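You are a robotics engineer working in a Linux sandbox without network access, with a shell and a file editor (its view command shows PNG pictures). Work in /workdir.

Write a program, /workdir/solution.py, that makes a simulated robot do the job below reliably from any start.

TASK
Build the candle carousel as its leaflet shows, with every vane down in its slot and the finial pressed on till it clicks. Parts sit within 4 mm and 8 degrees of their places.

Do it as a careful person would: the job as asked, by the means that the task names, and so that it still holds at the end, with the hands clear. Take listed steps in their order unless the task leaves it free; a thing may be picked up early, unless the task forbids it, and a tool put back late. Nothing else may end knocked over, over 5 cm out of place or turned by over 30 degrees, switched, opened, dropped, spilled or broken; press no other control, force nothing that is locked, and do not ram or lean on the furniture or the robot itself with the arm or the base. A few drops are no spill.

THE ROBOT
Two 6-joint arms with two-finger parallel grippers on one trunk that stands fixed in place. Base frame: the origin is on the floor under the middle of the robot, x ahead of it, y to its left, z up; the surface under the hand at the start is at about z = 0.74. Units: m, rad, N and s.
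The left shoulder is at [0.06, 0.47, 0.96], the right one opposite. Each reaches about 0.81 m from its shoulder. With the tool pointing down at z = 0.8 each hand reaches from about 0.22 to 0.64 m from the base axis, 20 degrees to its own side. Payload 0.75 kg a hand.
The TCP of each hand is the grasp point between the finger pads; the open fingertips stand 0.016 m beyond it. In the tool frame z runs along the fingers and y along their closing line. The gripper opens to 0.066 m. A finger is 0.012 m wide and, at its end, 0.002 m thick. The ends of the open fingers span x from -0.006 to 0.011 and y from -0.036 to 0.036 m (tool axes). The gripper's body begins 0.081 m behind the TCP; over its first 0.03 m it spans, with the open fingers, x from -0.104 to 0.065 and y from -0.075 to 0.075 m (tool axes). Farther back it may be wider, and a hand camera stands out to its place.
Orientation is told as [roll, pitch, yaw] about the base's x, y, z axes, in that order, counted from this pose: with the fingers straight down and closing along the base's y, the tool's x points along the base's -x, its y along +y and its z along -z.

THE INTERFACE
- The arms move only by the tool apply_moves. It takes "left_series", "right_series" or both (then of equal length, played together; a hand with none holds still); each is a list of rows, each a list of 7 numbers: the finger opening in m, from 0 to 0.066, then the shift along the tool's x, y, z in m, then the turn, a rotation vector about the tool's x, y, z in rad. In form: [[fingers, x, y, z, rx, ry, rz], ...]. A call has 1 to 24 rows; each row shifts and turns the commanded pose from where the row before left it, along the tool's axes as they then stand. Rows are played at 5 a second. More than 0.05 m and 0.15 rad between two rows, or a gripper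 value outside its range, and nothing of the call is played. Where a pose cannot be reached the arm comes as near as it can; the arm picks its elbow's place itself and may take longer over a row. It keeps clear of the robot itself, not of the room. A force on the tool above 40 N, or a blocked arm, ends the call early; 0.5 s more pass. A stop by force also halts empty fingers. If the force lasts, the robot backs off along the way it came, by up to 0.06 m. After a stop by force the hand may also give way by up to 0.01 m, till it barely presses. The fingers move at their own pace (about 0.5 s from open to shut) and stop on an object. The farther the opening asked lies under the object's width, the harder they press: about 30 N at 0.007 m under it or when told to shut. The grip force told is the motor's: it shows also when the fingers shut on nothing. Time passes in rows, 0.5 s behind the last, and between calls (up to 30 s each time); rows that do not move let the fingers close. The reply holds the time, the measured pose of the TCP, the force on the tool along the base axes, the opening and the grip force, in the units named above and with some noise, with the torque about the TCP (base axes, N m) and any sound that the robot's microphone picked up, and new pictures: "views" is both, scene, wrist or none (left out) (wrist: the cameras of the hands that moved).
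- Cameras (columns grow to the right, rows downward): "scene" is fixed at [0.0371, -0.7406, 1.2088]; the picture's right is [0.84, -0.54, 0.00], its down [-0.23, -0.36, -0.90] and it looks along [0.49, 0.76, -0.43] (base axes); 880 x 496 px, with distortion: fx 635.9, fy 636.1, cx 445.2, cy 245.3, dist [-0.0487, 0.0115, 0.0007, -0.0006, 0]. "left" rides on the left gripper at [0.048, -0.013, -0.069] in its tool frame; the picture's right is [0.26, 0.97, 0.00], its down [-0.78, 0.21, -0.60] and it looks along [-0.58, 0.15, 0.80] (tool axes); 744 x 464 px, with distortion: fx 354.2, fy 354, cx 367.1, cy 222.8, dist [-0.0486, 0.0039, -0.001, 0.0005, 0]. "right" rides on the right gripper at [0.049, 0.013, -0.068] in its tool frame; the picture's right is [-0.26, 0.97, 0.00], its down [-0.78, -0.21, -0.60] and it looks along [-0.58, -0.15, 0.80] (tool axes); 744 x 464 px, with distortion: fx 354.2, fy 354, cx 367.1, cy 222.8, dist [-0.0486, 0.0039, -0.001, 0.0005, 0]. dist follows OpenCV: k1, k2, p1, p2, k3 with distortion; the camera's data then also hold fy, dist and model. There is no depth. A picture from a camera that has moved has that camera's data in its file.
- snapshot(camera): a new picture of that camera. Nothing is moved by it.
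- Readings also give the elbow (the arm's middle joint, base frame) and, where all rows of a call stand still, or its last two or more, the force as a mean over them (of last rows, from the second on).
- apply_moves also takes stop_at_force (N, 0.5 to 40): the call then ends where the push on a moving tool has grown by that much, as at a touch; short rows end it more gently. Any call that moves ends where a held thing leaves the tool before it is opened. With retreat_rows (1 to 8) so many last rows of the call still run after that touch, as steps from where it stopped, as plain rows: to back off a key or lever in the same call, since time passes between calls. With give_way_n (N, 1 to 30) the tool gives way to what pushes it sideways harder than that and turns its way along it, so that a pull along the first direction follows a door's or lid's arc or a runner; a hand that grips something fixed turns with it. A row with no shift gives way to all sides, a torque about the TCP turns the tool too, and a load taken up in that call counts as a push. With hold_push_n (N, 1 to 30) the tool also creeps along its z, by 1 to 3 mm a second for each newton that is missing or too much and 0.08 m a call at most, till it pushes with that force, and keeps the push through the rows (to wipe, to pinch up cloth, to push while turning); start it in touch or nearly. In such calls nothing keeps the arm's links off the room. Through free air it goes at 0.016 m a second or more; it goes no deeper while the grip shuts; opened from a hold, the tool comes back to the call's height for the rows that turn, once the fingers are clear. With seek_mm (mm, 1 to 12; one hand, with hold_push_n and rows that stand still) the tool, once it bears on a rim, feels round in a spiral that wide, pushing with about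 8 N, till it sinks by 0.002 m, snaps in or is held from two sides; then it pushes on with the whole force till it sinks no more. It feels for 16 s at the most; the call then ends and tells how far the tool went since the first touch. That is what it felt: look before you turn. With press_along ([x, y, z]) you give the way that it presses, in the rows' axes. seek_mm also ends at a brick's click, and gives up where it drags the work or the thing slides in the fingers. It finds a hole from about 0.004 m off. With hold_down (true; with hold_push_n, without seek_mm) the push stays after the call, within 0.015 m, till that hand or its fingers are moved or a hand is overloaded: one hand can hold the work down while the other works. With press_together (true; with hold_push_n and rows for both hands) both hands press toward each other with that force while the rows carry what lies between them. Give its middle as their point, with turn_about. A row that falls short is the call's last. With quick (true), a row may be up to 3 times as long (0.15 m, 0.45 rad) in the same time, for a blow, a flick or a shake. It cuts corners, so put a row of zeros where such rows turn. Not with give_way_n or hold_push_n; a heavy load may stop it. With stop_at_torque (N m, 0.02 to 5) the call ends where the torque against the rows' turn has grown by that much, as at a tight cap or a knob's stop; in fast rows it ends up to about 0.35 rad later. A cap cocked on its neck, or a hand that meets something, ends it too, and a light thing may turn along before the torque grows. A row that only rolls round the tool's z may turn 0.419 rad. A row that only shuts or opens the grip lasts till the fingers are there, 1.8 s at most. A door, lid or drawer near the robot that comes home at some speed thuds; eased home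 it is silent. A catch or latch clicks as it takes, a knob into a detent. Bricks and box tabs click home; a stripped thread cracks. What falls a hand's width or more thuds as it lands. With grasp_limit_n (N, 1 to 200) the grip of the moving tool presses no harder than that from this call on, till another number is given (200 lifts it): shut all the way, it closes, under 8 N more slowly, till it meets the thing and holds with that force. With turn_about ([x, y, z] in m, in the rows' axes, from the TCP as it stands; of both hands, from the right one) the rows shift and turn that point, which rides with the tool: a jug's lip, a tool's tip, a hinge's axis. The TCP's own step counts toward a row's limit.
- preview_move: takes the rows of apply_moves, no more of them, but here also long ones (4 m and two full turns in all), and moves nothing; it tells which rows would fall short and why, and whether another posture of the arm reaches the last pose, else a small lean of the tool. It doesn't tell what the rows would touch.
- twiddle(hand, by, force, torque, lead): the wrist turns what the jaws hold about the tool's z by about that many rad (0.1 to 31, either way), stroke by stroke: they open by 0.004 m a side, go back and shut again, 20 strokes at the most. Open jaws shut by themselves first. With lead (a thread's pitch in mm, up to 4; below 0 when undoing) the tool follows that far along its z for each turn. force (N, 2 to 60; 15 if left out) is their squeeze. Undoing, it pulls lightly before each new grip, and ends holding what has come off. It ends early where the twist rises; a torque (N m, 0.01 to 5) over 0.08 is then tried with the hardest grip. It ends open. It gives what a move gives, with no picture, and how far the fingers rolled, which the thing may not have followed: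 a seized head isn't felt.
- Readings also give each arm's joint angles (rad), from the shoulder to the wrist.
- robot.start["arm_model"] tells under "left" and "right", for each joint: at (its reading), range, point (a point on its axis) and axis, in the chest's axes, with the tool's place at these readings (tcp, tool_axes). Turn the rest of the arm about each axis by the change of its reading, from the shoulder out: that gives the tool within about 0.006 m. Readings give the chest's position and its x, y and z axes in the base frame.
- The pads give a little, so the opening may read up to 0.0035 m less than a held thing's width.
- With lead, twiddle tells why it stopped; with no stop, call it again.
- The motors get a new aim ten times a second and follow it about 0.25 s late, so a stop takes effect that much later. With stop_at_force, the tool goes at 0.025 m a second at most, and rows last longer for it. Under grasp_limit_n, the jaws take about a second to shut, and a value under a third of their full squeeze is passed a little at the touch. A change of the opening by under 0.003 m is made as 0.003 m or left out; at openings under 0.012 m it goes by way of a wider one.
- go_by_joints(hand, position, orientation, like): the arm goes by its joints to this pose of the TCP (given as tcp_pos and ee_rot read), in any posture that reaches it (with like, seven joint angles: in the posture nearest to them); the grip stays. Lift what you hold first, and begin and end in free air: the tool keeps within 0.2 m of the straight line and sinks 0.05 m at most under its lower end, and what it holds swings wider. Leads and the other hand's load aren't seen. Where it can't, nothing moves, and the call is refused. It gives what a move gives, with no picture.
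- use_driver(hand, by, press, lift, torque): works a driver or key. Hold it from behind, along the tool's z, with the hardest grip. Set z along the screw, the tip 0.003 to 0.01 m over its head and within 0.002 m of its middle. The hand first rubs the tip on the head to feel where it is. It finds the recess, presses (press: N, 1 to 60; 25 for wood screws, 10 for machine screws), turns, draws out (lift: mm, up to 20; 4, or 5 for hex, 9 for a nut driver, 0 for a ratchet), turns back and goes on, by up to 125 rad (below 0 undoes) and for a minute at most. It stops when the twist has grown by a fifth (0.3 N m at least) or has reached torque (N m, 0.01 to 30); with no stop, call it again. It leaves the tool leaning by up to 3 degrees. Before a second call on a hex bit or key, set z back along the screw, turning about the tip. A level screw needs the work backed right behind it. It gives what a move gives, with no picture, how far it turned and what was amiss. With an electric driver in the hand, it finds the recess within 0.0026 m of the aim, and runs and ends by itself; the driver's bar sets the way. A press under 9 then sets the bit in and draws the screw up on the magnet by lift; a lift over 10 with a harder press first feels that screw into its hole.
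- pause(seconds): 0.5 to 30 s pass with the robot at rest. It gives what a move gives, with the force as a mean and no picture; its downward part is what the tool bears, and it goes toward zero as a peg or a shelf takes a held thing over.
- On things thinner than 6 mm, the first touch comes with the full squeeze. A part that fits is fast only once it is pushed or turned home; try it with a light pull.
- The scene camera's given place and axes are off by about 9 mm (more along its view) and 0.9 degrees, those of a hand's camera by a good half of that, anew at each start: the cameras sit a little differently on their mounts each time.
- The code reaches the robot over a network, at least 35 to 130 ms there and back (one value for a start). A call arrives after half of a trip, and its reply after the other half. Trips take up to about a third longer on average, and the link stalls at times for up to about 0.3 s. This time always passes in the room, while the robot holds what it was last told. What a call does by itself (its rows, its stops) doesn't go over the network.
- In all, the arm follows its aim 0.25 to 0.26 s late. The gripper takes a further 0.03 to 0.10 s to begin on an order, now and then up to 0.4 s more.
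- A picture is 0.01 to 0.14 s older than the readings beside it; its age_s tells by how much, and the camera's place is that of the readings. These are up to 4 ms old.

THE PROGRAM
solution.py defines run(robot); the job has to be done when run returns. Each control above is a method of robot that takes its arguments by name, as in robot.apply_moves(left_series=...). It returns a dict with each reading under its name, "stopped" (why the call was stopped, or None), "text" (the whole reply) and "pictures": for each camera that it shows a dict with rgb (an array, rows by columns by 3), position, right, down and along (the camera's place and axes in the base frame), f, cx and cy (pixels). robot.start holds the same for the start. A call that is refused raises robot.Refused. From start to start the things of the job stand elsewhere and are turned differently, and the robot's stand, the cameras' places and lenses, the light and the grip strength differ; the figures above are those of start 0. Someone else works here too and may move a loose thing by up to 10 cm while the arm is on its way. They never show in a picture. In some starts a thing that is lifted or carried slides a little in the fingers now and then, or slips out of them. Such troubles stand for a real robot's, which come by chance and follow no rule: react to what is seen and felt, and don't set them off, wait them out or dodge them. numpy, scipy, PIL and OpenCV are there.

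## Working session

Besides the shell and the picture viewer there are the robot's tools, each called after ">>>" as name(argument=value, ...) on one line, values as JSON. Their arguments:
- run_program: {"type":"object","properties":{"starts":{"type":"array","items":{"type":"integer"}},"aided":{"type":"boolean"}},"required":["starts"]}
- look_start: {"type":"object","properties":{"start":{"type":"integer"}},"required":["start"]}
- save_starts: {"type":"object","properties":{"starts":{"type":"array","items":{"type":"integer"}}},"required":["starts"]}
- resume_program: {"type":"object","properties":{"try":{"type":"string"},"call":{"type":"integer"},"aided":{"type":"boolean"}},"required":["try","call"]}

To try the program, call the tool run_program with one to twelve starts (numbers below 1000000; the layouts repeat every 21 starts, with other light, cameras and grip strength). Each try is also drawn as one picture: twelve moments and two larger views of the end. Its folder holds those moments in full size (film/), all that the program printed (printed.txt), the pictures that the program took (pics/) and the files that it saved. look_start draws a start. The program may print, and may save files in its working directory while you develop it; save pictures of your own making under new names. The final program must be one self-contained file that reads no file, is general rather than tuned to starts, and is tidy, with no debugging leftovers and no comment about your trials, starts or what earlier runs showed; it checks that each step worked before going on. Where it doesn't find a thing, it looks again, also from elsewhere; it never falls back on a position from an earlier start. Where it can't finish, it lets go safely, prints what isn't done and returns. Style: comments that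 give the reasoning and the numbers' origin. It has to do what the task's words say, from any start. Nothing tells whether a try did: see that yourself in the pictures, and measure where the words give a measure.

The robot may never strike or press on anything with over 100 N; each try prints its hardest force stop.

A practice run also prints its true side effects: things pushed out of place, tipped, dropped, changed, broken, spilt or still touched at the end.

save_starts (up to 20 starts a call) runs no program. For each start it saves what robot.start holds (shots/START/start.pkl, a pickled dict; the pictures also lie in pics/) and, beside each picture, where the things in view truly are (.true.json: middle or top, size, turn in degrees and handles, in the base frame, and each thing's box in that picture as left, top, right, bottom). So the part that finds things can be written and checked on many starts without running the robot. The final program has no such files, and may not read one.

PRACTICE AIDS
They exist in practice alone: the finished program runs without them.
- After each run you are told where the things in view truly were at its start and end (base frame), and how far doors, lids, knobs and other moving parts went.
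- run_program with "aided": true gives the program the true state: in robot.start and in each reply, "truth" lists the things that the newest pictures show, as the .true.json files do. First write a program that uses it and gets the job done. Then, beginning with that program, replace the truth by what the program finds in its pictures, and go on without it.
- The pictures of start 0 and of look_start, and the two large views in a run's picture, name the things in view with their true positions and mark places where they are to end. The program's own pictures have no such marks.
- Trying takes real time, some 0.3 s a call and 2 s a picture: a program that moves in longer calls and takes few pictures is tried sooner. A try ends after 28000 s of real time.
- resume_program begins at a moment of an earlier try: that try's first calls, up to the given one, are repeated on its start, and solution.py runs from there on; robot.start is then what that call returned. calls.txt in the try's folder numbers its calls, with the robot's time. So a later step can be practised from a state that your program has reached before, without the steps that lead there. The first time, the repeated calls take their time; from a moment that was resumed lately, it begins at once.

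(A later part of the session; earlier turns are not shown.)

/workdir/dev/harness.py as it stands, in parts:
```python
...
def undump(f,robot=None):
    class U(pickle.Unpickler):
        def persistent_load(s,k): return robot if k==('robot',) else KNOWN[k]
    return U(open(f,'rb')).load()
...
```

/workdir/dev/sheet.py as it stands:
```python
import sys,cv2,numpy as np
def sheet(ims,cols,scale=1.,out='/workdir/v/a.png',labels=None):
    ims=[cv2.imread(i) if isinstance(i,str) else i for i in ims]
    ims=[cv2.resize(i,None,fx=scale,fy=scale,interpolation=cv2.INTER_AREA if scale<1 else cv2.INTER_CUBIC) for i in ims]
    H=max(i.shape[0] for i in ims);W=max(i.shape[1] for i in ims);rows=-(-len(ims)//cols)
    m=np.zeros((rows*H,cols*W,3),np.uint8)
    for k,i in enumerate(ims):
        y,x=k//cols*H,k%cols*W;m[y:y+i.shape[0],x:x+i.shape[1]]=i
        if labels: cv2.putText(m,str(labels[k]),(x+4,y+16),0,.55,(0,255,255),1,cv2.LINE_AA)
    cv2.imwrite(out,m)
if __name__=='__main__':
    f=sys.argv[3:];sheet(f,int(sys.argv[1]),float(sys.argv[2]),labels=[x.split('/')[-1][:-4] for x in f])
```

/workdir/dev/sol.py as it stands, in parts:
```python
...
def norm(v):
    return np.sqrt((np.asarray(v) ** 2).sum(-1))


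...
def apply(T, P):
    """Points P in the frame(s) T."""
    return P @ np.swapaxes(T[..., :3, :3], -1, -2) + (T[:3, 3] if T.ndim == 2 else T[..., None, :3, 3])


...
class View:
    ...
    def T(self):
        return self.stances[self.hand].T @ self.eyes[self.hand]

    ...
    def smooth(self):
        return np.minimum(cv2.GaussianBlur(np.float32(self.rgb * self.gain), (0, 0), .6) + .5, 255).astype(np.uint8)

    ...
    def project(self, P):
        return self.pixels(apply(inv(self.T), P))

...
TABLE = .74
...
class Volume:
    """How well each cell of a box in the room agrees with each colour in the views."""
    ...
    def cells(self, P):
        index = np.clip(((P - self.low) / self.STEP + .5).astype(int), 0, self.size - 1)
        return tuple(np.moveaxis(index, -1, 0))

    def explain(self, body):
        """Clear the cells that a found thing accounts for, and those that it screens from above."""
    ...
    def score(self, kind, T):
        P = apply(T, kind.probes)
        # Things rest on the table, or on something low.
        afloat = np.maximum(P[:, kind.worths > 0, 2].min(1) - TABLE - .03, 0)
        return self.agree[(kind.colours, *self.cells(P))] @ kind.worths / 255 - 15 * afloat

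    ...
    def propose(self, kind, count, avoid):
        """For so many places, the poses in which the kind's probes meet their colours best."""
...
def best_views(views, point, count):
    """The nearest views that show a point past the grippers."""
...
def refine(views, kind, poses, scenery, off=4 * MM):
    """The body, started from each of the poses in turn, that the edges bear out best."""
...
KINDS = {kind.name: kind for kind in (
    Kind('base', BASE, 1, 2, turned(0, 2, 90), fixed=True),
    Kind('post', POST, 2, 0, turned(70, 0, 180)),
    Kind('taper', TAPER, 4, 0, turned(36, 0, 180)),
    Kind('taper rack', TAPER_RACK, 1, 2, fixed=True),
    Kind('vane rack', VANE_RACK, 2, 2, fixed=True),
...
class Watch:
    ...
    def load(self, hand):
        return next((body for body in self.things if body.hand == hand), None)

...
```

>>> resume_program(try="016_start2", call=554, aided=true)

```text
start 2: the program ran to its end; ended at 2182 s after 487 calls; force stops 0; side effects: none; picture: runs/021_start2/film.png
truly, at the start (base frame, m): carousel platter middle [0.619, -0.327, 0.83], turned 4.0 degrees; wooden tree middle [0.657, -0.151, 0.768], turned 3.0 degrees; wooden tree middle [0.596, -0.119, 0.776], turned 128.0 degrees; wooden tree middle [0.657, -0.069, 0.768], turned 26.0 degrees; turned post middle [0.378, -0.14, 0.818], turned -90.0 degrees; turned post middle [0.378, -0.2, 0.818], turned -90.0 degrees; cross beam middle [0.313, 0.03, 0.753], turned -90.0 degrees; small taper middle [0.303, -0.14, 0.784], turned -90.0 degrees; small taper middle [0.303, -0.19, 0.784], turned -90.0 degrees; small taper middle [0.303, -0.24, 0.784], turned -90.0 degrees; small taper middle [0.303, -0.29, 0.784], turned -90.0 degrees; rotor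 hub middle [0.456, -0.284, 0.763], turned -2.0 degrees; rotor vane middle [0.448, 0.345, 0.759], turned -155.0 degrees; rotor vane middle [0.324, 0.241, 0.759], turned -110.0 degrees; rotor vane middle [0.43, 0.23, 0.761], turned 1.0 degrees; rotor vane middle [0.586, 0.339, 0.758], turned -153.0 degrees
truly, at the end (base frame, m): carousel platter middle [0.488, 0.029, 0.849], turned 26.0 degrees; wooden tree middle [0.468, -0.001, 0.801], turned 71.0 degrees; wooden tree middle [0.524, 0.026, 0.801], turned 132.0 degrees; wooden tree middle [0.473, 0.061, 0.801], turned -6.0 degrees; turned post middle [0.488, -0.053, 0.834], turned 120.0 degrees; turned post middle [0.489, 0.111, 0.834], turned 0.0 degrees; cross beam middle [0.489, 0.029, 0.894], turned -90.0 degrees; small taper middle [0.429, 0.089, 0.802], turned -62.0 degrees; small taper middle [0.548, 0.088, 0.802], turned -99.0 degrees; small taper middle [0.428, -0.03, 0.802], turned -125.0 degrees; rotor hub middle [0.488, 0.029, 0.929], turned 71.0 degrees; rotor vane middle [0.447, 0.345, 0.759], turned -155.0 degrees; rotor vane middle [0.324, 0.241, 0.759], turned -110.0 degrees; rotor vane middle [0.43, 0.23, 0.761], turned 0.0 degrees; rotor vane middle [0.586, 0.339, 0.758], turned -153.0 degrees; rotor vane middle [0.657, 0.253, 0.749], turned 81.0 degrees
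Trying again, since the finial does not sit in its place.
644 1162  detect 13  missing ['finial']
692 1285  detect 32  missing ['finial', 'vane']
853 1706  detect 95  missing ['finial', 'vane']
Trying again, since no finial is to be found.
1041 2182  detect 75  missing ['finial', 'vane']
1041 2182 FAILED RuntimeError('enough')
1041 2182 cpu 147
```

```bash
cd /workdir; grep -v "^ *File\|^    \|^$" runs/021_start2/log.txt | cut -c1-230 | head -75
```

```text
 554  967 resume; tcp diff [array([0.2, 0.3, 0.1]), array([ 0.4, -0.3,  0.5])]
 554  967  pick finial left [442.  183.2 753.6] up [ 0.8 -0.6  0.1] w 18.2 cost 2.7 tilt 21 skew 0 at [ 2.4  0.  29.4]
 558  975    fingers l 26.2->26.4 0.0
 562  984    fit l 1 finial 0.92/88 [-2.2  2.6  0.5  1.1  2.6 -0. ]
 562  984    fit l 1 finial 0.89/89 [-0.1 -0.1  0.   0.1  0.2  0. ]
 564  988    fit l 2 finial 0.89/195 [ 0.2 -0.9 -1.2 -0.3 -0.6  0. ] [-0.9 -0.6 -0.4]
 564  988    fit l 1 finial 0.94/108 [ 0.  -0.1  0.1  0.1  0.1  0. ]
 565  991    straight l [-0.6  1.   0.4] F [-2.9  1.4 -0.2] o 26.2
 566  994    settle l 1 0.86 [ 0.6 -0.2  0.5]
 567  995    fingers l 0.0->16.8 32.8
 568  998    straight l [-0.5  0.6  1. ] F [-2.2  1.6  1.1] o 16.8
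 569  998    fit l 1 finial 0.97/95 [ 0.5 -1.  -0.2  0.4  0.6 -0. ]
 569  998  mount finial left [ 0.  0. 22.] tilt 105
 576 1023    fit l 2 finial 0.92/181 d1.1 hub 0.83/300 d1.9 rel [  -1.     0.    42.3   -2.4    1.  -104.9] [-0.6  0.4  0.7]
 577 1026    straight l [ 1.2  1.1 -2.1] F [ 3.2 -6.4 -3.9] o 16.4
 579 1032    settle l 2 0.39 [-0.2 -0.2  1. ]
 581 1032    fit l 2 finial 0.92/180 d0.2 hub 0.81/283 d0.1 rel [  -0.2   -0.2   34.    -0.8   -0.1 -105.1] [-0.9  0.4  0.9]
 582 1038    sink 10.0 [ -0.    0.5 -10. ] F [ 0.7 -1.5 -2.3]
 584 1038    fit l 2 finial 0.78/180 d0.1 hub 0.86/192 d0.2 rel [  -0.2    0.1   24.    -1.3    1.  -105.1] [-0.5  0.5  0.7]
 584 1038 gap [-0.  -0.2  2.  -1.3 -0.4 -0.1]
 585 1040 press 0 F [-0.2  0.5  0.9] [-0.   0.5  1.6] [-0.1 -0.4 -0.1] 0.0164 ['stopped', 'text', 't', 'chest position', 'chest axes', 'truth', 'pictures'] []
 587 1040    fit l 2 finial 0.81/181 d0.1 hub 0.84/213 d0.2 rel [  -0.3    0.2   25.6   -1.6    0.8 -105.1] [-0.6  0.6  0.8]
 587 1040 off [-0.1 -0.3  3.6 -1.4 -0.7 -0.1]
 588 1043    ! apply_moves None ['heard: snap']
 588 1043 press 5 F [-5.1 10.9  9.6] [ 0.2 -1.8 -1.9] [-0.5 -0.3 -0.1] 0.0164 ['stopped', 'text', 't', 'chest position', 'chest axes', 'heard', 'truth', 'pictures'] ['heard: snap']
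 590 1043    fit l 2 finial 0.88/148 d0.3 hub 0.85/183 d1.9 rel [   0.1    0.    21.9    0.5   -0.3 -105.5] [-0.6  0.2  0.7]
 590 1043 off [-0.1  0.1 -0.1  0.5  0.2 -0.5]
 591 1046 press 10 F [-1.1  2.9 13. ] [ 0.4 -3.6 -2.1] [-0.9 -0.4 -0.3] 0.0164 ['stopped', 'text', 't', 'chest position', 'chest axes', 'truth', 'pictures'] []
 593 1046    fit l 2 finial 0.86/148 d0.3 hub 0.85/176 d1.5 rel [   0.2    0.    21.8    0.6   -0.3 -105.5] [-0.7 -0.   0.8]
 593 1046 off [-0.1  0.1 -0.2  0.5  0.2 -0.5]
 594 1049 press 15 F [ 2.6 -6.  17. ] [ 2.4 -4.9 -3. ] [-1.5 -0.9 -0.2] 0.0164 ['stopped', 'text', 't', 'chest position', 'chest axes', 'truth', 'pictures'] []
 596 1049    fit l 2 finial 0.84/149 d0.8 hub 0.86/172 d1.1 rel [   0.1    0.1   21.8    0.6   -0.2 -105.6] [-0.5  0.2  0.8]
 596 1049 off [-0.1  0.1 -0.2  0.5  0.3 -0.6]
 597 1052 press 20 F [ 1.2 -2.9 19.4] [ 2.7 -6.7 -6.6] [-2.1 -1.8  0.1] 0.0164 ['stopped', 'text', 't', 'chest position', 'chest axes', 'truth', 'pictures'] []
 599 1052    fit l 2 finial 0.51/136 d0.8 hub 0.84/159 d1.6 rel [   0.3   -0.2   18.6   -0.     0.2 -106. ] [-1.2 -0.   1.2]
 599 1052    fit l 2 finial 0.85/147 d1.8 hub 0.84/159 d0.1 rel [   0.2    0.1   21.8    0.6   -0.3 -106.1] [-0.9 -0.2  0.6]
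 599 1052 off [-0.1  0.2 -0.2  0.5  0.3 -1.1]
 600 1055 press 25 F [ 0.2 -1.3 25.3] [ 2.7 -8.6 -9. ] [-2.7 -2.3  0.2] 0.0164 ['stopped', 'text', 't', 'chest position', 'chest axes', 'truth', 'pictures'] []
 602 1055    fit l 2 finial 0.82/153 d2.9 hub 0.88/154 d2.8 rel [   0.3    0.1   21.8    0.6   -0.3 -107.4] [-0.8 -0.2  0.3]
 602 1055 off [-0.2  0.3 -0.2  0.5  0.2 -2.4]
 603 1058 press 30 F [ 0.1 -2.2 30. ] [  2.  -10.6 -11.1] [-3.3 -2.8  0.7] 0.0164 ['stopped', 'text', 't', 'chest position', 'chest axes', 'truth', 'pictures'] []
 605 1058    fit l 2 finial 0.83/160 d2.1 hub 0.93/150 d1.5 rel [   0.3    0.1   21.8    0.7   -0.3 -108.9] [-0.9 -0.2  0.4]
 605 1058 off [-0.1  0.3 -0.2  0.5  0.3 -3.9]
 608 1060    fit l 2 finial 0.83/159 d0.1 hub 0.91/151 d1.1 rel [   0.3    0.1   21.8    0.9   -0.3 -109. ] [-0.8 -0.3  0.6]
 608 1060 relaxed [  1.9 -10.  -10.2] [-0.1  0.3 -0.2  0.6  0.4 -4. ]
 609 1062    fingers l 25.6->25.6 0.7
 610 1065    straight l [ 0.4  2.3 -0.6] F [-3.   5.4 -1. ] o 25.4
 612 1065    fit l 2 finial 0.40/211 d3.1 hub 0.41/219 d2.2 rel [   2.8   -3.9   23.6    0.1   -3.7 -102.4] [ 4.   4.  -2.8]
 612 1065    fit l 2 finial 0.42/209 d1.7 hub 0.35/222 d1.0 rel [   3.2   -6.2   23.6    0.8   -3.2 -101.3] [0.6 2.3 0.7]
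 612 1065  NOT mounted finial [ 5.1  4.7  1.6  2.6 -1.1  3.6] 0.42
 612 1065  forget finial [492.4  18.9 959. ]
 612 1065   TROUBLE the finial does not sit in its place ['bring', 'run']
 644 1162  detect 13  missing ['finial']
 692 1285  forget vane [661.  255.9 745.5]
 692 1285  detect 32  missing ['finial', 'vane']
 853 1706  detect 95  missing ['finial', 'vane']
 853 1706   TROUBLE no finial is to be found ['bring', 'find_again']
1041 2182  detect 75  missing ['finial', 'vane']
1041 2182   TROUBLE no finial is to be found ['bring', 'find_again']
1041 2182 Traceback (most recent call last):
sol.Trouble: no finial is to be found
During handling of the above exception, another exception occurred:
Traceback (most recent call last):
RuntimeError: enough
1041 2182 FAILED RuntimeError('enough')
1041 2182 cpu 147
```

```bash
cd /workdir; ls runs/021_start2 | grep -v pkl; ls runs/021_start2/film | tail -5; python - <<'E'
import cv2,glob
im=cv2.imread('runs/021_start2/film.png');print(im.shape)
cv2.imwrite('v/a.png',cv2.resize(im[690:900,190:430],None,fx=3.6,fy=3.6,interpolation=cv2.INTER_CUBIC))
E
```

```text
calls.txt
film
film.png
log.txt
pics
printed.txt
solution.py
07_936s.png
08_1158s.png
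09_1504s.png
10_1859s.png
11_2182s.png
(1000, 1280, 3)
```

View /workdir/v/a.png

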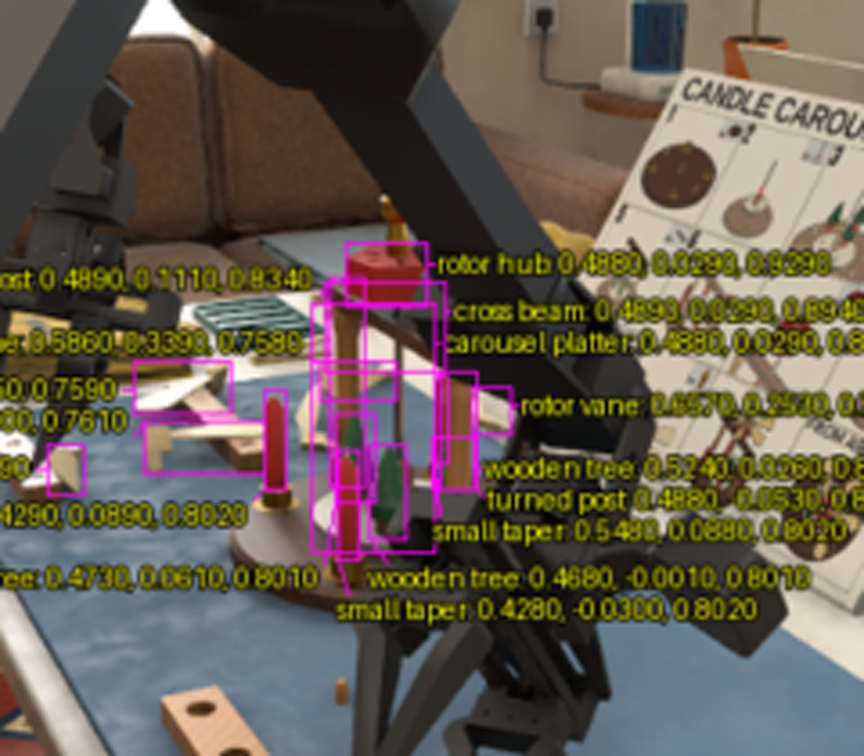

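```bash
cd /workdir; python - <<'E'
import json,glob
for s in range(21):
    f=sorted(glob.glob(f'shots/{s}/**/*scene*.true.json',recursive=True))[0];d=json.load(open(f))
    if s==0: print(str(d)[:400])
    L=d if isinstance(d,list) else d.get('things',d)
    L=L if isinstance(L,list) else [dict(v,name=k) for k,v in L.items()]
    print(s,' '.join('%s:%s'%(t['name'].split()[-1][:4],[v for k,v in t.items() if 'turn' in k][0]) for t in L if any(w in t['name'] for w in('platter','hub','beam','tree'))),end=' | ')
E
ls v | head -30
```

```text
{'time_s': 0.0, 'things': [{'name': 'carousel platter', 'centre': [0.608, -0.32, 0.83], 'size': [0.108, 0.108, 0.165], 'yaw': -90.0, 'tilt': 0, 'foot_top_z': [0.748, 0.913], 'box': [596, 229, 685, 376]}, {'name': 'wooden tree', 'centre': [0.75, -0.226, 0.75], 'size': [0.026, 0.026, 0.056], 'yaw': 83.0, 'tilt': 106, 'foot_top_z': [0.727, 0.773], 'box': [639, 279, 669, 297]}, {'name': 'wooden tree',
a.png
scenes0.png
scenes12.png
scenes18.png
scenes6.pngTraceback (most recent call last):
  File "<stdin>", line 7, in <module>
  File "<stdin>", line 7, in <genexpr>
IndexError: list index out of range
```

```bash
cd /workdir; python - <<'E'
import json,glob
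for s in range(21):
    f=sorted(glob.glob(f'shots/{s}/**/*scene*.true.json',recursive=True))[0];L=json.load(open(f))['things']
    print(s,' '.join('%s:%.0f%s'%(t['name'].split()[-1][:2],t['yaw'],'/%d'%t['tilt'] if t['tilt']>5 else '') for t in L if any(w in t['name'] for w in('platter','hub','beam','tree','post'))))
E
```

```text
0 pl:-90 tr:83/106 tr:179 tr:-132 po:-90 po:-90 be:114 hu:-172
1 pl:92 tr:81/82 tr:-175 tr:-110 po:-90 po:-90 be:-107 hu:46/14
2 pl:4 tr:3 tr:128 tr:26 po:-90 po:-90 be:-90 hu:-2
3 pl:93 tr:-56 tr:155 tr:-54 po:-90 po:-90 be:76 hu:170
4 pl:-10 tr:-149 tr:-16 tr:-73 po:-90 po:-90 be:-92 hu:95
5 pl:-30 tr:-156 tr:83 tr:40/70 po:-90 po:-90 be:87 hu:-120
6 pl:-66 tr:-160 tr:-98 tr:-84 po:-90 po:-90 be:83 hu:30
7 pl:113 tr:62 tr:88 tr:-163 po:-90 po:-90 be:89 hu:83/16
8 pl:37 tr:116 tr:135 tr:-86/98 po:-90 po:-90 be:68 hu:108/12
9 pl:-130 tr:-118 tr:82 tr:-89 po:-90 po:-90 be:-96 hu:-62
10 pl:82 tr:-107/71 tr:84 tr:-89 po:-90 po:-90 be:-90 hu:-36
11 pl:13 tr:57 tr:54 tr:-172 po:-90 po:-90 be:-90 hu:61
12 pl:174 tr:2 tr:92/79 tr:179 po:-90 po:-90 be:65 hu:103
13 pl:0 tr:-48 tr:-57 tr:15 po:-90 po:-90 be:-90 hu:-55
14 pl:-89 tr:87/71 tr:8 tr:143 po:-90 po:-90 be:-90 hu:-170
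15 pl:-72 tr:67 tr:-74 tr:-157 po:-90 po:-90 be:-90 hu:-2
16 pl:173 tr:-155 tr:-10 tr:-177 po:-90 po:-90 be:-110 hu:101
17 pl:-152 tr:175 tr:54 tr:-1 po:-90 po:-90 be:-90 hu:145
18 pl:13 tr:103 tr:174 tr:3 po:-90 po:-90 be:-75 hu:-13/11
19 pl:-1 tr:-29 tr:-107 tr:-161 po:-90 po:-90 be:-105 hu:110
20 pl:-16 tr:143 tr:-43 tr:62 po:-90 po:-90 be:103 hu:175
```

```bash
cd /workdir; cat > dev/det.py <<'E'
from harness import *
from tools import overlay,sheet
def look_at(run,n,name,p):
    views,things,P,least=undump('runs/%s/d_%04d.pkl'%(run,n));kind=KINDS[name];p=np.array(p)
    t=time.time();vol=Volume(views,(*P.min(0)[:2]-.03,TABLE-.009),(*P.max(0)[:2]+.03,.9))
    for b in things:
        if not b.hand: vol.explain(b)
    print(len(views),'views; vol %.0fs'%(time.time()-t),'near',[int(norm(v.T[:3,3]-p)*1e3) for v in best_views(views,p,12)])
    for poses in vol.propose(kind,4,[b for b in things if b.kind is kind]):
        b=refine(views,kind,poses,things);print(apply(poses[0],kind.shape.middle)*1e3,'score %.2f'%vol.score(kind,poses[0][None])[0],len(poses),'->',b.middle*1e3,b.T[2,:3],'%.2f/%d'%(b.match,b.points))
    c=vol.cells(p);A=vol.agree[:,max(c[0]-40,0):c[0]+40,max(c[1]-40,0):c[1]+40,:12].max(3)[int(kind.colours[0])]
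    ims=[cv2.cvtColor(cv2.resize(A[::-1,::-1],(300,240),interpolation=0),cv2.COLOR_GRAY2RGB)]
    for v in best_views(views,p,7):
        c=np.clip(v.project(p).astype(int),(150,120),(594,344));ims.append(v.smooth[c[1]-120:c[1]+120,c[0]-150:c[0]+150].copy())
    sheet(ims,4)
if __name__=='__main__': look_at(sys.argv[1],int(sys.argv[2]),sys.argv[3],[float(x)*1e-3 for x in sys.argv[4:7]])
E
./py dev/det.py 021_start2 853 vane 657 253 749
```

```text
95 views; vol 35s near [110, 133, 151, 167, 253, 290, 341, 350, 442, 462, 474, 616]
[655.25 247.75 751.25] score 0.35 4 -> [656.78 249.63 747.69] [ 0.03  0.82 -0.57] 0.22/702
[708.48 529.95 741.26] score 0.30 2 -> [708.19 528.83 740.36] [0.22 0.54 0.81] 0.26/303
[ 728.49 -444.94  780.89] score 0.27 4 -> [ 743.21 -444.18  774.42] [ 0.2  -0.98  0.05] 0.33/512
[ 744.27 -508.34  778.33] score 0.27 4 -> [ 744.36 -512.13  774.45] [-0.05  0.12  0.99] 0.43/318
```

View /workdir/v/a.png

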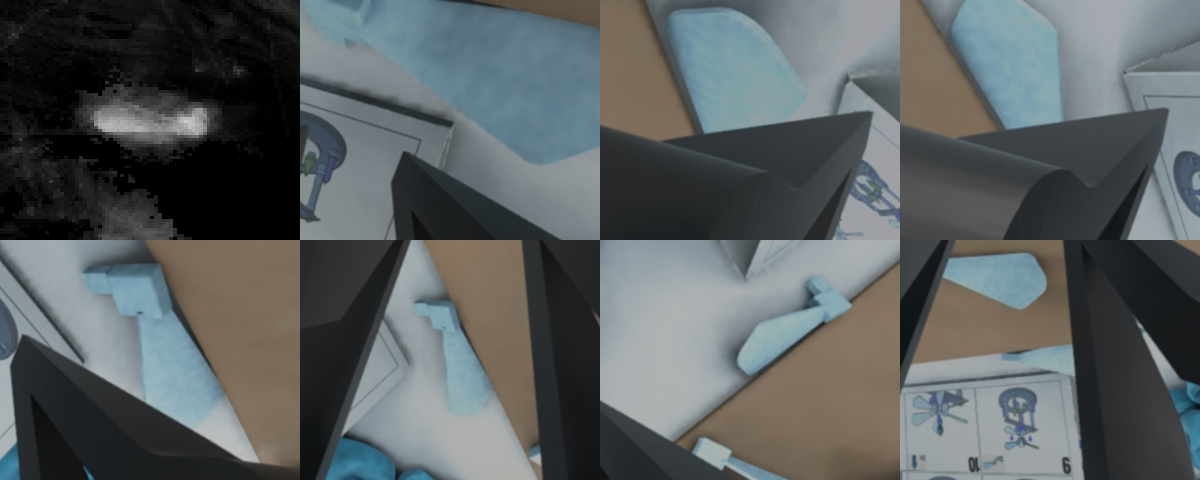

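```bash
cd /workdir && wc -l src/*.py && ls dev && cat solution.py | head -80
```

```text
   188 src/10_geom.py
    45 src/15_colour.py
   190 src/20_calib.py
   195 src/30_shape.py
    73 src/35_parts.py
   166 src/50_fit.py
   195 src/55_find.py
    18 src/56_kinds.py
    69 src/57_around.py
   229 src/60_rig.py
   141 src/70_room.py
   102 src/75_grips.py
   159 src/80_plan.py
   216 src/85_watch.py
   138 src/87_hands.py
   258 src/90_job.py
  2382 total
__pycache__
ba.py
calall.py
colours.py
crops.py
det.py
devrig.py
drv.py
ed.py
findall.py
fitkin.py
fuse.py
harness.py
kin.py
listfound.py
main_solution.py
mv.py
old.py
scene.py
servolog.py
sheet.py
showfound.py
showlog.py
showm.py
sol.py
survey.py
t1.py
t2.py
tools.py
truthfit.py
way.py
why.py
import sys;sys.path.insert(0,'/workdir/dev')
from harness import *
def lower(s):
    rig,hand=s.rig,s.hand
    goal=s.tool_at(s.off()[2]);log('gap',mm(s.off()))
    for F in (0,5,10,15,20,25,30):
        rig.press(hand,goal,s.point,F)
        log('press',F,'F',np.array(rig.reply[hand+'_ft_force']),(rig.tool(hand)-goal)[:3,3]*1e3,mm(between(goal,rig.tool(hand)))[3:],rig.reply[hand+'_opening'],[k for k in rig.reply if 'left' not in k and 'right' not in k],[l for l in rig.reply['text'].splitlines() if not l.startswith(('left','right','chest','t:'))])
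        c='click' in rig.reply['text']
        log('off',mm(s.look()))
        if c: break
    rig.press(hand,rig.tool(hand),s.point,0);log('relaxed',(rig.tool(hand)-goal)[:3,3]*1e3,mm(s.look()))
Mounting.lower=lower
def run(robot):
    job,resumed=start(robot);STATE['most']=2
    def f():
        for a in job.arms.values(): a.take_aim(a.aim,False)
        import sol;del STEPS[6:8]
        job.build()
    guarded(f)
```

```bash
cd /workdir && cat src/90_job.py
```

```text
# ---------------------------------------------------------------------------------------------
# The job
# ---------------------------------------------------------------------------------------------

class Step:
    """A step of the leaflet: parts of one kind go onto seats (poses in their support's frame).
    On their way down they meet the support at the heights `entries` above the seat; a turn
    puts them off there as much as a shift of `lever` times its angle."""

    def __init__(self, name, support, seats, entries, lever=.01):
        self.kind, self.support, self.lever = KINDS[name], support, lever
        self.seats, self.entries = np.array(seats, float).reshape(-1, 4, 4), np.array(entries) * MM
        self.seats[:, :3, 3] *= MM

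    def nearest(self, seats, T):
        """The seat, turned as the part's symmetry allows, that is nearest to a pose in the support's frame."""
        options = (seats[:, None] @ self.kind.turns).reshape(-1, 4, 4)
        return options[norm(between(options, T) * (30, 30, 30, 1, 1, 1)).argmin()]


STEPS = [Step('platter', 'base', shift([0, 0, 19]), [23]),
         Step('tree', 'platter', shift(TREE_PLACES), [10.2]),
         Step('post', 'base', shift(POST_PLACES), [16]),
         Step('beam', 'base', shift([0, 0, 141]), [43, 15], .06),
         Step('taper', 'base', shift(CUP_PLACES), [12]),
         Step('hub', 'platter', shift([0, 0, 147]) @ turn(2, 30 * DEG), [18]),
         Step('vane', 'hub', SLOT_PLACES[0::2], [13.1], .015),
         Step('vane', 'hub', SLOT_PLACES[1::2], [13.1], .015),
         Step('finial', 'hub', shift([0, 0, 22]), [8])]


def support_spread(support):
    """The base is fixed; platter and hub spin freely and rock a little on their pins."""
    rock, spin = (.008, .01) if support.kind.fixed else (.015, .08)
    return np.array([1.5 * MM, 1.5 * MM, 1.5 * MM, rock, rock, spin])


class Mounting:
    """Puts a held part onto a seat, by what both hand cameras show of it and of its support."""

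    def __init__(self, job, step, seat, part):
        self.job, self.rig, self.step, self.seat, self.part, self.hand = job, job.rig, step, seat, part, part.hand
        self.support, self.cameras = job.support(step), [part.hand]

    @property
    def point(self):
        return self.part.T[:3, 3]

    def tool_at(self, height):
        return shift(height * EZ) @ upright(self.support.T @ self.seat) @ inv(self.part.T)

    def off(self):
        return between(self.support.T @ self.seat, self.rig.tool(self.hand) @ self.part.T)

    def look(self, slide=1.5 * MM, swivel=.05, wide=False):
        self.job.track(self.rig.look(*self.cameras), self.part, slide, swivel,
                       others={self.support: support_spread(self.support)}, wide=wide)
        return self.off()

    def approach(self):
        """Hold the part over its seat, and bring the other hand's camera to look from the side."""
        job, hand, other, T = self.job, self.hand, OTHER[self.hand], self.tool_at(0)
        job.go_home(other)
        job.go(hand, inverse(hand, self.tool_at(self.step.entries[0] + HOVER)))
        coming = [part[:2] for back in (0, BACK_OFF)
                  for part in arm_parts(hand, inverse(hand, T @ shift(-back * EZ)), job.grip_of(self.part).opening[0])]
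        mouth = np.vstack([circle(12, self.step.entries[0] / MM + h, n=8) for h in (0, 10)]) * MM
        eye = (self.rig.tool(hand) @ self.rig.calibration.eyes[hand])[:3, 3]
        for _ in range(3):
            q = job.vantage(other, apply(self.support.T @ self.seat, mouth), .15, [eye], coming)
            if q is not None and job.go(other, q, insist=False):
                self.cameras.append(other)
                break
        self.look(2 * MM, .1, wide=True)
        if norm(between(T, self.tool_at(0)) * (1, 1, 1, .04, .04, .01)) > 6 * MM:
            # It has slid on the way; the hand may have to stand quite otherwise now.
            route = job.route(self.step, self.seat[None], self.part)
            grips, (T,) = route.mounting(hand, job.grip_of(self.part))
            if grips.cost[0] >= NEVER or norm(between(T, self.tool_at(0))[3:]) > .05:
                raise Trouble('the %s has slid in the fingers' % self.part.kind.name)

    def enter(self, entry):
        """Line the part up just above an entry and let it down into it, till that works."""
        rig, hand = self.rig, self.hand
        for _ in range(7):
            for _ in range(3):
                # The last millimetres go along the shoulder's arc, so it starts from above on that arc.
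                arc = rig.arc(hand, self.point)
                goal = shift(3.5 * MM * arc / arc[2]) @ self.tool_at(entry - .5 * MM)
                if norm(between(rig.tool(hand), goal)[:3]) > 7 * MM:
                    rig.straight(hand, goal, 4 * MM)
                rig.settle(hand, goal, self.point, .5 * MM, 8, .25, self.step.lever)
                before = self.off()
                if norm((self.look(.7 * MM, .02) - before)[:2]) < .4 * MM:
                    break
            rig.sink(hand, self.point, self.off()[2] - entry + 6 * MM, learn=False)
            off = self.look()
            if off[2] < entry - 2.5 * MM and norm(off[:2]) < 3 * MM:
                return
            rig.sink(hand, self.point, off[2] - entry - 3 * MM, learn=False)
        raise Trouble('the %s does not go on' % self.part.kind.name)

    def lower(self):
        """Take the part down to its seat, and press lightly if it stays above it."""
        self.rig.straight(self.hand, self.tool_at(-1.5 * MM), 2.5 * MM, learn=False)
        for extra in (4, 9, 16, 0):
            gap = self.look()[2]
            if gap < 1.2 * MM or not extra:
                break
            self.rig.sink(self.hand, self.point, gap + extra * MM, learn=False)
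        if gap > 3 * MM:
            raise Trouble('the %s does not go down' % self.part.kind.name)

    def run(self):
        job, rig, hand, part = self.job, self.rig, self.hand, self.part
        self.approach()
        try:
            for entry in self.step.entries:
                self.enter(entry)
            self.lower()
        except Trouble:
            if job.holds(hand):
                rig.straight(hand, shift((self.step.entries[0] + HOVER - self.off()[2]) * EZ) @ rig.tool(hand),
                             3 * MM, learn=False)
            raise
        opening = job.grip_of(part).opening[0]
        part.T, part.hand = self.support.T @ self.seat, None
        job.let_go(hand, opening)
        if not job.confirm(self.step, part, rig.look(*self.cameras), hand):
            job.forget(part)
            raise Trouble('the %s does not sit in its place' % part.kind.name)


class Job(Hands):
    """Works through the leaflet."""

    MOST_TROUBLES = 30

    def __init__(self, robot):
        super().__init__(robot)
        self.shunned, self.trying, self.rest = [], None, np.eye(4)

    def support(self, step):
        return self.all_of(step.support)[0]

    def route(self, step, seats, part, wary=True):
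        return Route(self.arms, step.kind, self.solids(part, wary=wary), self.support(step).T @ seats,
                     step.entries[0], self.shunned)

    def free_seats(self, step):
        taken = [body.T[:3, 3] for body in self.all_of(step.kind.name) if body in self.mounted]
        return step.seats[[all(norm(T[:3, 3] - p) > 8 * MM for p in taken) for T in self.support(step).T @ step.seats]]

    def due(self):
        return next((step for step in STEPS if len(self.free_seats(step))), None)

    def seat_order(self, step):
        """The free seats; first those that would lose most by waiting until the others are taken."""
        seats, support, now, losses = self.free_seats(step), self.support(step), self.solids(), []
        for k, seat in enumerate(support.T @ seats if len(seats) > 1 else ()):
            later = Solids(now.placed + [(step.kind.shape, T) for T in support.T @ np.delete(seats, k, 0)])
            a, b = (sum(min(holding(solids, arm, step.kind, GRIPS[step.kind.name], seat, step.entries[0] + HOVER)[0].cost.min(), 5)
                        for arm in self.arms.values()) for solids in (now, later))
            losses.append(b - a + seat[0, 3])
        return seats[np.argsort(losses or [0])[::-1], None]

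    def choose(self, step, seats):
        """The loose part that is easiest to take to a seat, with its hand, grip and tool pose; or None."""
        plans = []
        for skewed, wary in ((False, True), (True, True), (True, False)):
            for part in self.loose(step.kind.name):
                route = self.route(step, seats, part, wary)
                cost, hand, chain, _ = route.plan({hand: route.picks(hand, part, skewed) for hand in HANDS})
                plans.append((cost + 2 * (not wary), part, hand, chain, route))
                if cost < 1.5:
                    break
            if min(plan[0] for plan in plans) < 7:
                break
        cost, part, hand, chain, route = min(plans, key=lambda plan: plan[0])
        if cost < NEVER:
            return part, hand, chain[0], route.holding(hand, chain[0], part.T, LIFT)[1][0]

    def confirm(self, step, part, views, hand):
        """Count a part as mounted if the views show it on a free seat, well within the task's limits."""
        support, seats = self.support(step), self.free_seats(step)
        for spread in (2.5 * MM, 1.5 * MM):
            self.measure(views, {part: part.kind.spread(spread), support: support_spread(support)}, hand, 10)
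        T = inv(support.T) @ part.T
        off = between(step.nearest(seats, T), T)
        if part.match > .55 and norm(off[:2]) < 3 * MM and off[2] < 2.2 * MM and norm(off[3:5]) < 6 * DEG:
            self.mounted[part] = support
        return part in self.mounted

    def find_again(self, step):
        """Look for what was lost or never found; what was lost over its seat may well sit in it."""
        views = []
        for T in self.support(step).T @ self.free_seats(step):
            if step.kind.name in self.missing() and any(
                    norm(body.middle - apply(T, step.kind.shape.middle)) < .05 for body in self.lost):
                skin = step.kind.shape.skin[:, :3]
                self.look_round(apply(T, skin[spread_out(skin, 20)]), views)
                part = refine(views, step.kind, [T], self.things)
                if part.match > .66:
                    self.things.append(part)
                    self.confirm(step, part, views, views[-1].hand)
        self.search(views)
        if len(self.free_seats(step)) and not self.loose(step.kind.name):
            raise Trouble('no %s is to be found' % step.kind.name)

    def bring(self, step):
        """Take one part to one of the step's free seats, or as far as it can be taken for now."""
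        part, order = self.load('left') or self.load('right'), self.seat_order(step)
        if part and part.kind is not step.kind:
            return self.put_down(part)
        if not part:
            if self.lost or not self.loose(step.kind.name):
                return self.find_again(step)
            k, choice = next(((k, choice) for k, seats in enumerate(order) if (choice := self.choose(step, seats))), (0, None))
            if not choice:
                raise Trouble('no %s can be taken to its place' % step.kind.name)
            part, self.trying, order = choice[0], choice[3], order[k:]
            if not self.pick(*choice):
                self.trying = None
                raise Trouble('the %s has shifted' % step.kind.name)
        for seats in order:
            for _ in range(4):
                route, held = self.route(step, seats, part), self.grip_of(part)
                cost, hand, chain, T = route.plan({part.hand: held})
                if cost >= NEVER:
                    break
                if len(chain) == 1:
                    self.trying = route.mounting(hand, held)[1][0]
                    seat = step.nearest(seats, inv(self.support(step).T) @ self.trying @ part.T)
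                    return Mounting(self, step, seat, part).run()
                self.hand_over(part, T, *chain[:2])
        self.put_down(part)
        raise Trouble('the %s could not be taken to its place in that grip' % step.kind.name)

    def recover(self, trouble):
        """Take note of what went wrong, so that the next try is another one."""
        print('Trying again, since %s.' % trouble)
        if self.trying is not None:
            self.shunned.append(self.trying)
        for hand in HANDS:
            if self.load(hand) and not self.holds(hand):
                self.forget(self.load(hand))

    def build(self):
        troubles = 0
        while step := self.due():
            self.trying = None
            try:
                self.bring(step)
            except Trouble as trouble:
                troubles += 1
                if troubles > self.MOST_TROUBLES:
                    raise
                self.recover(trouble)
```

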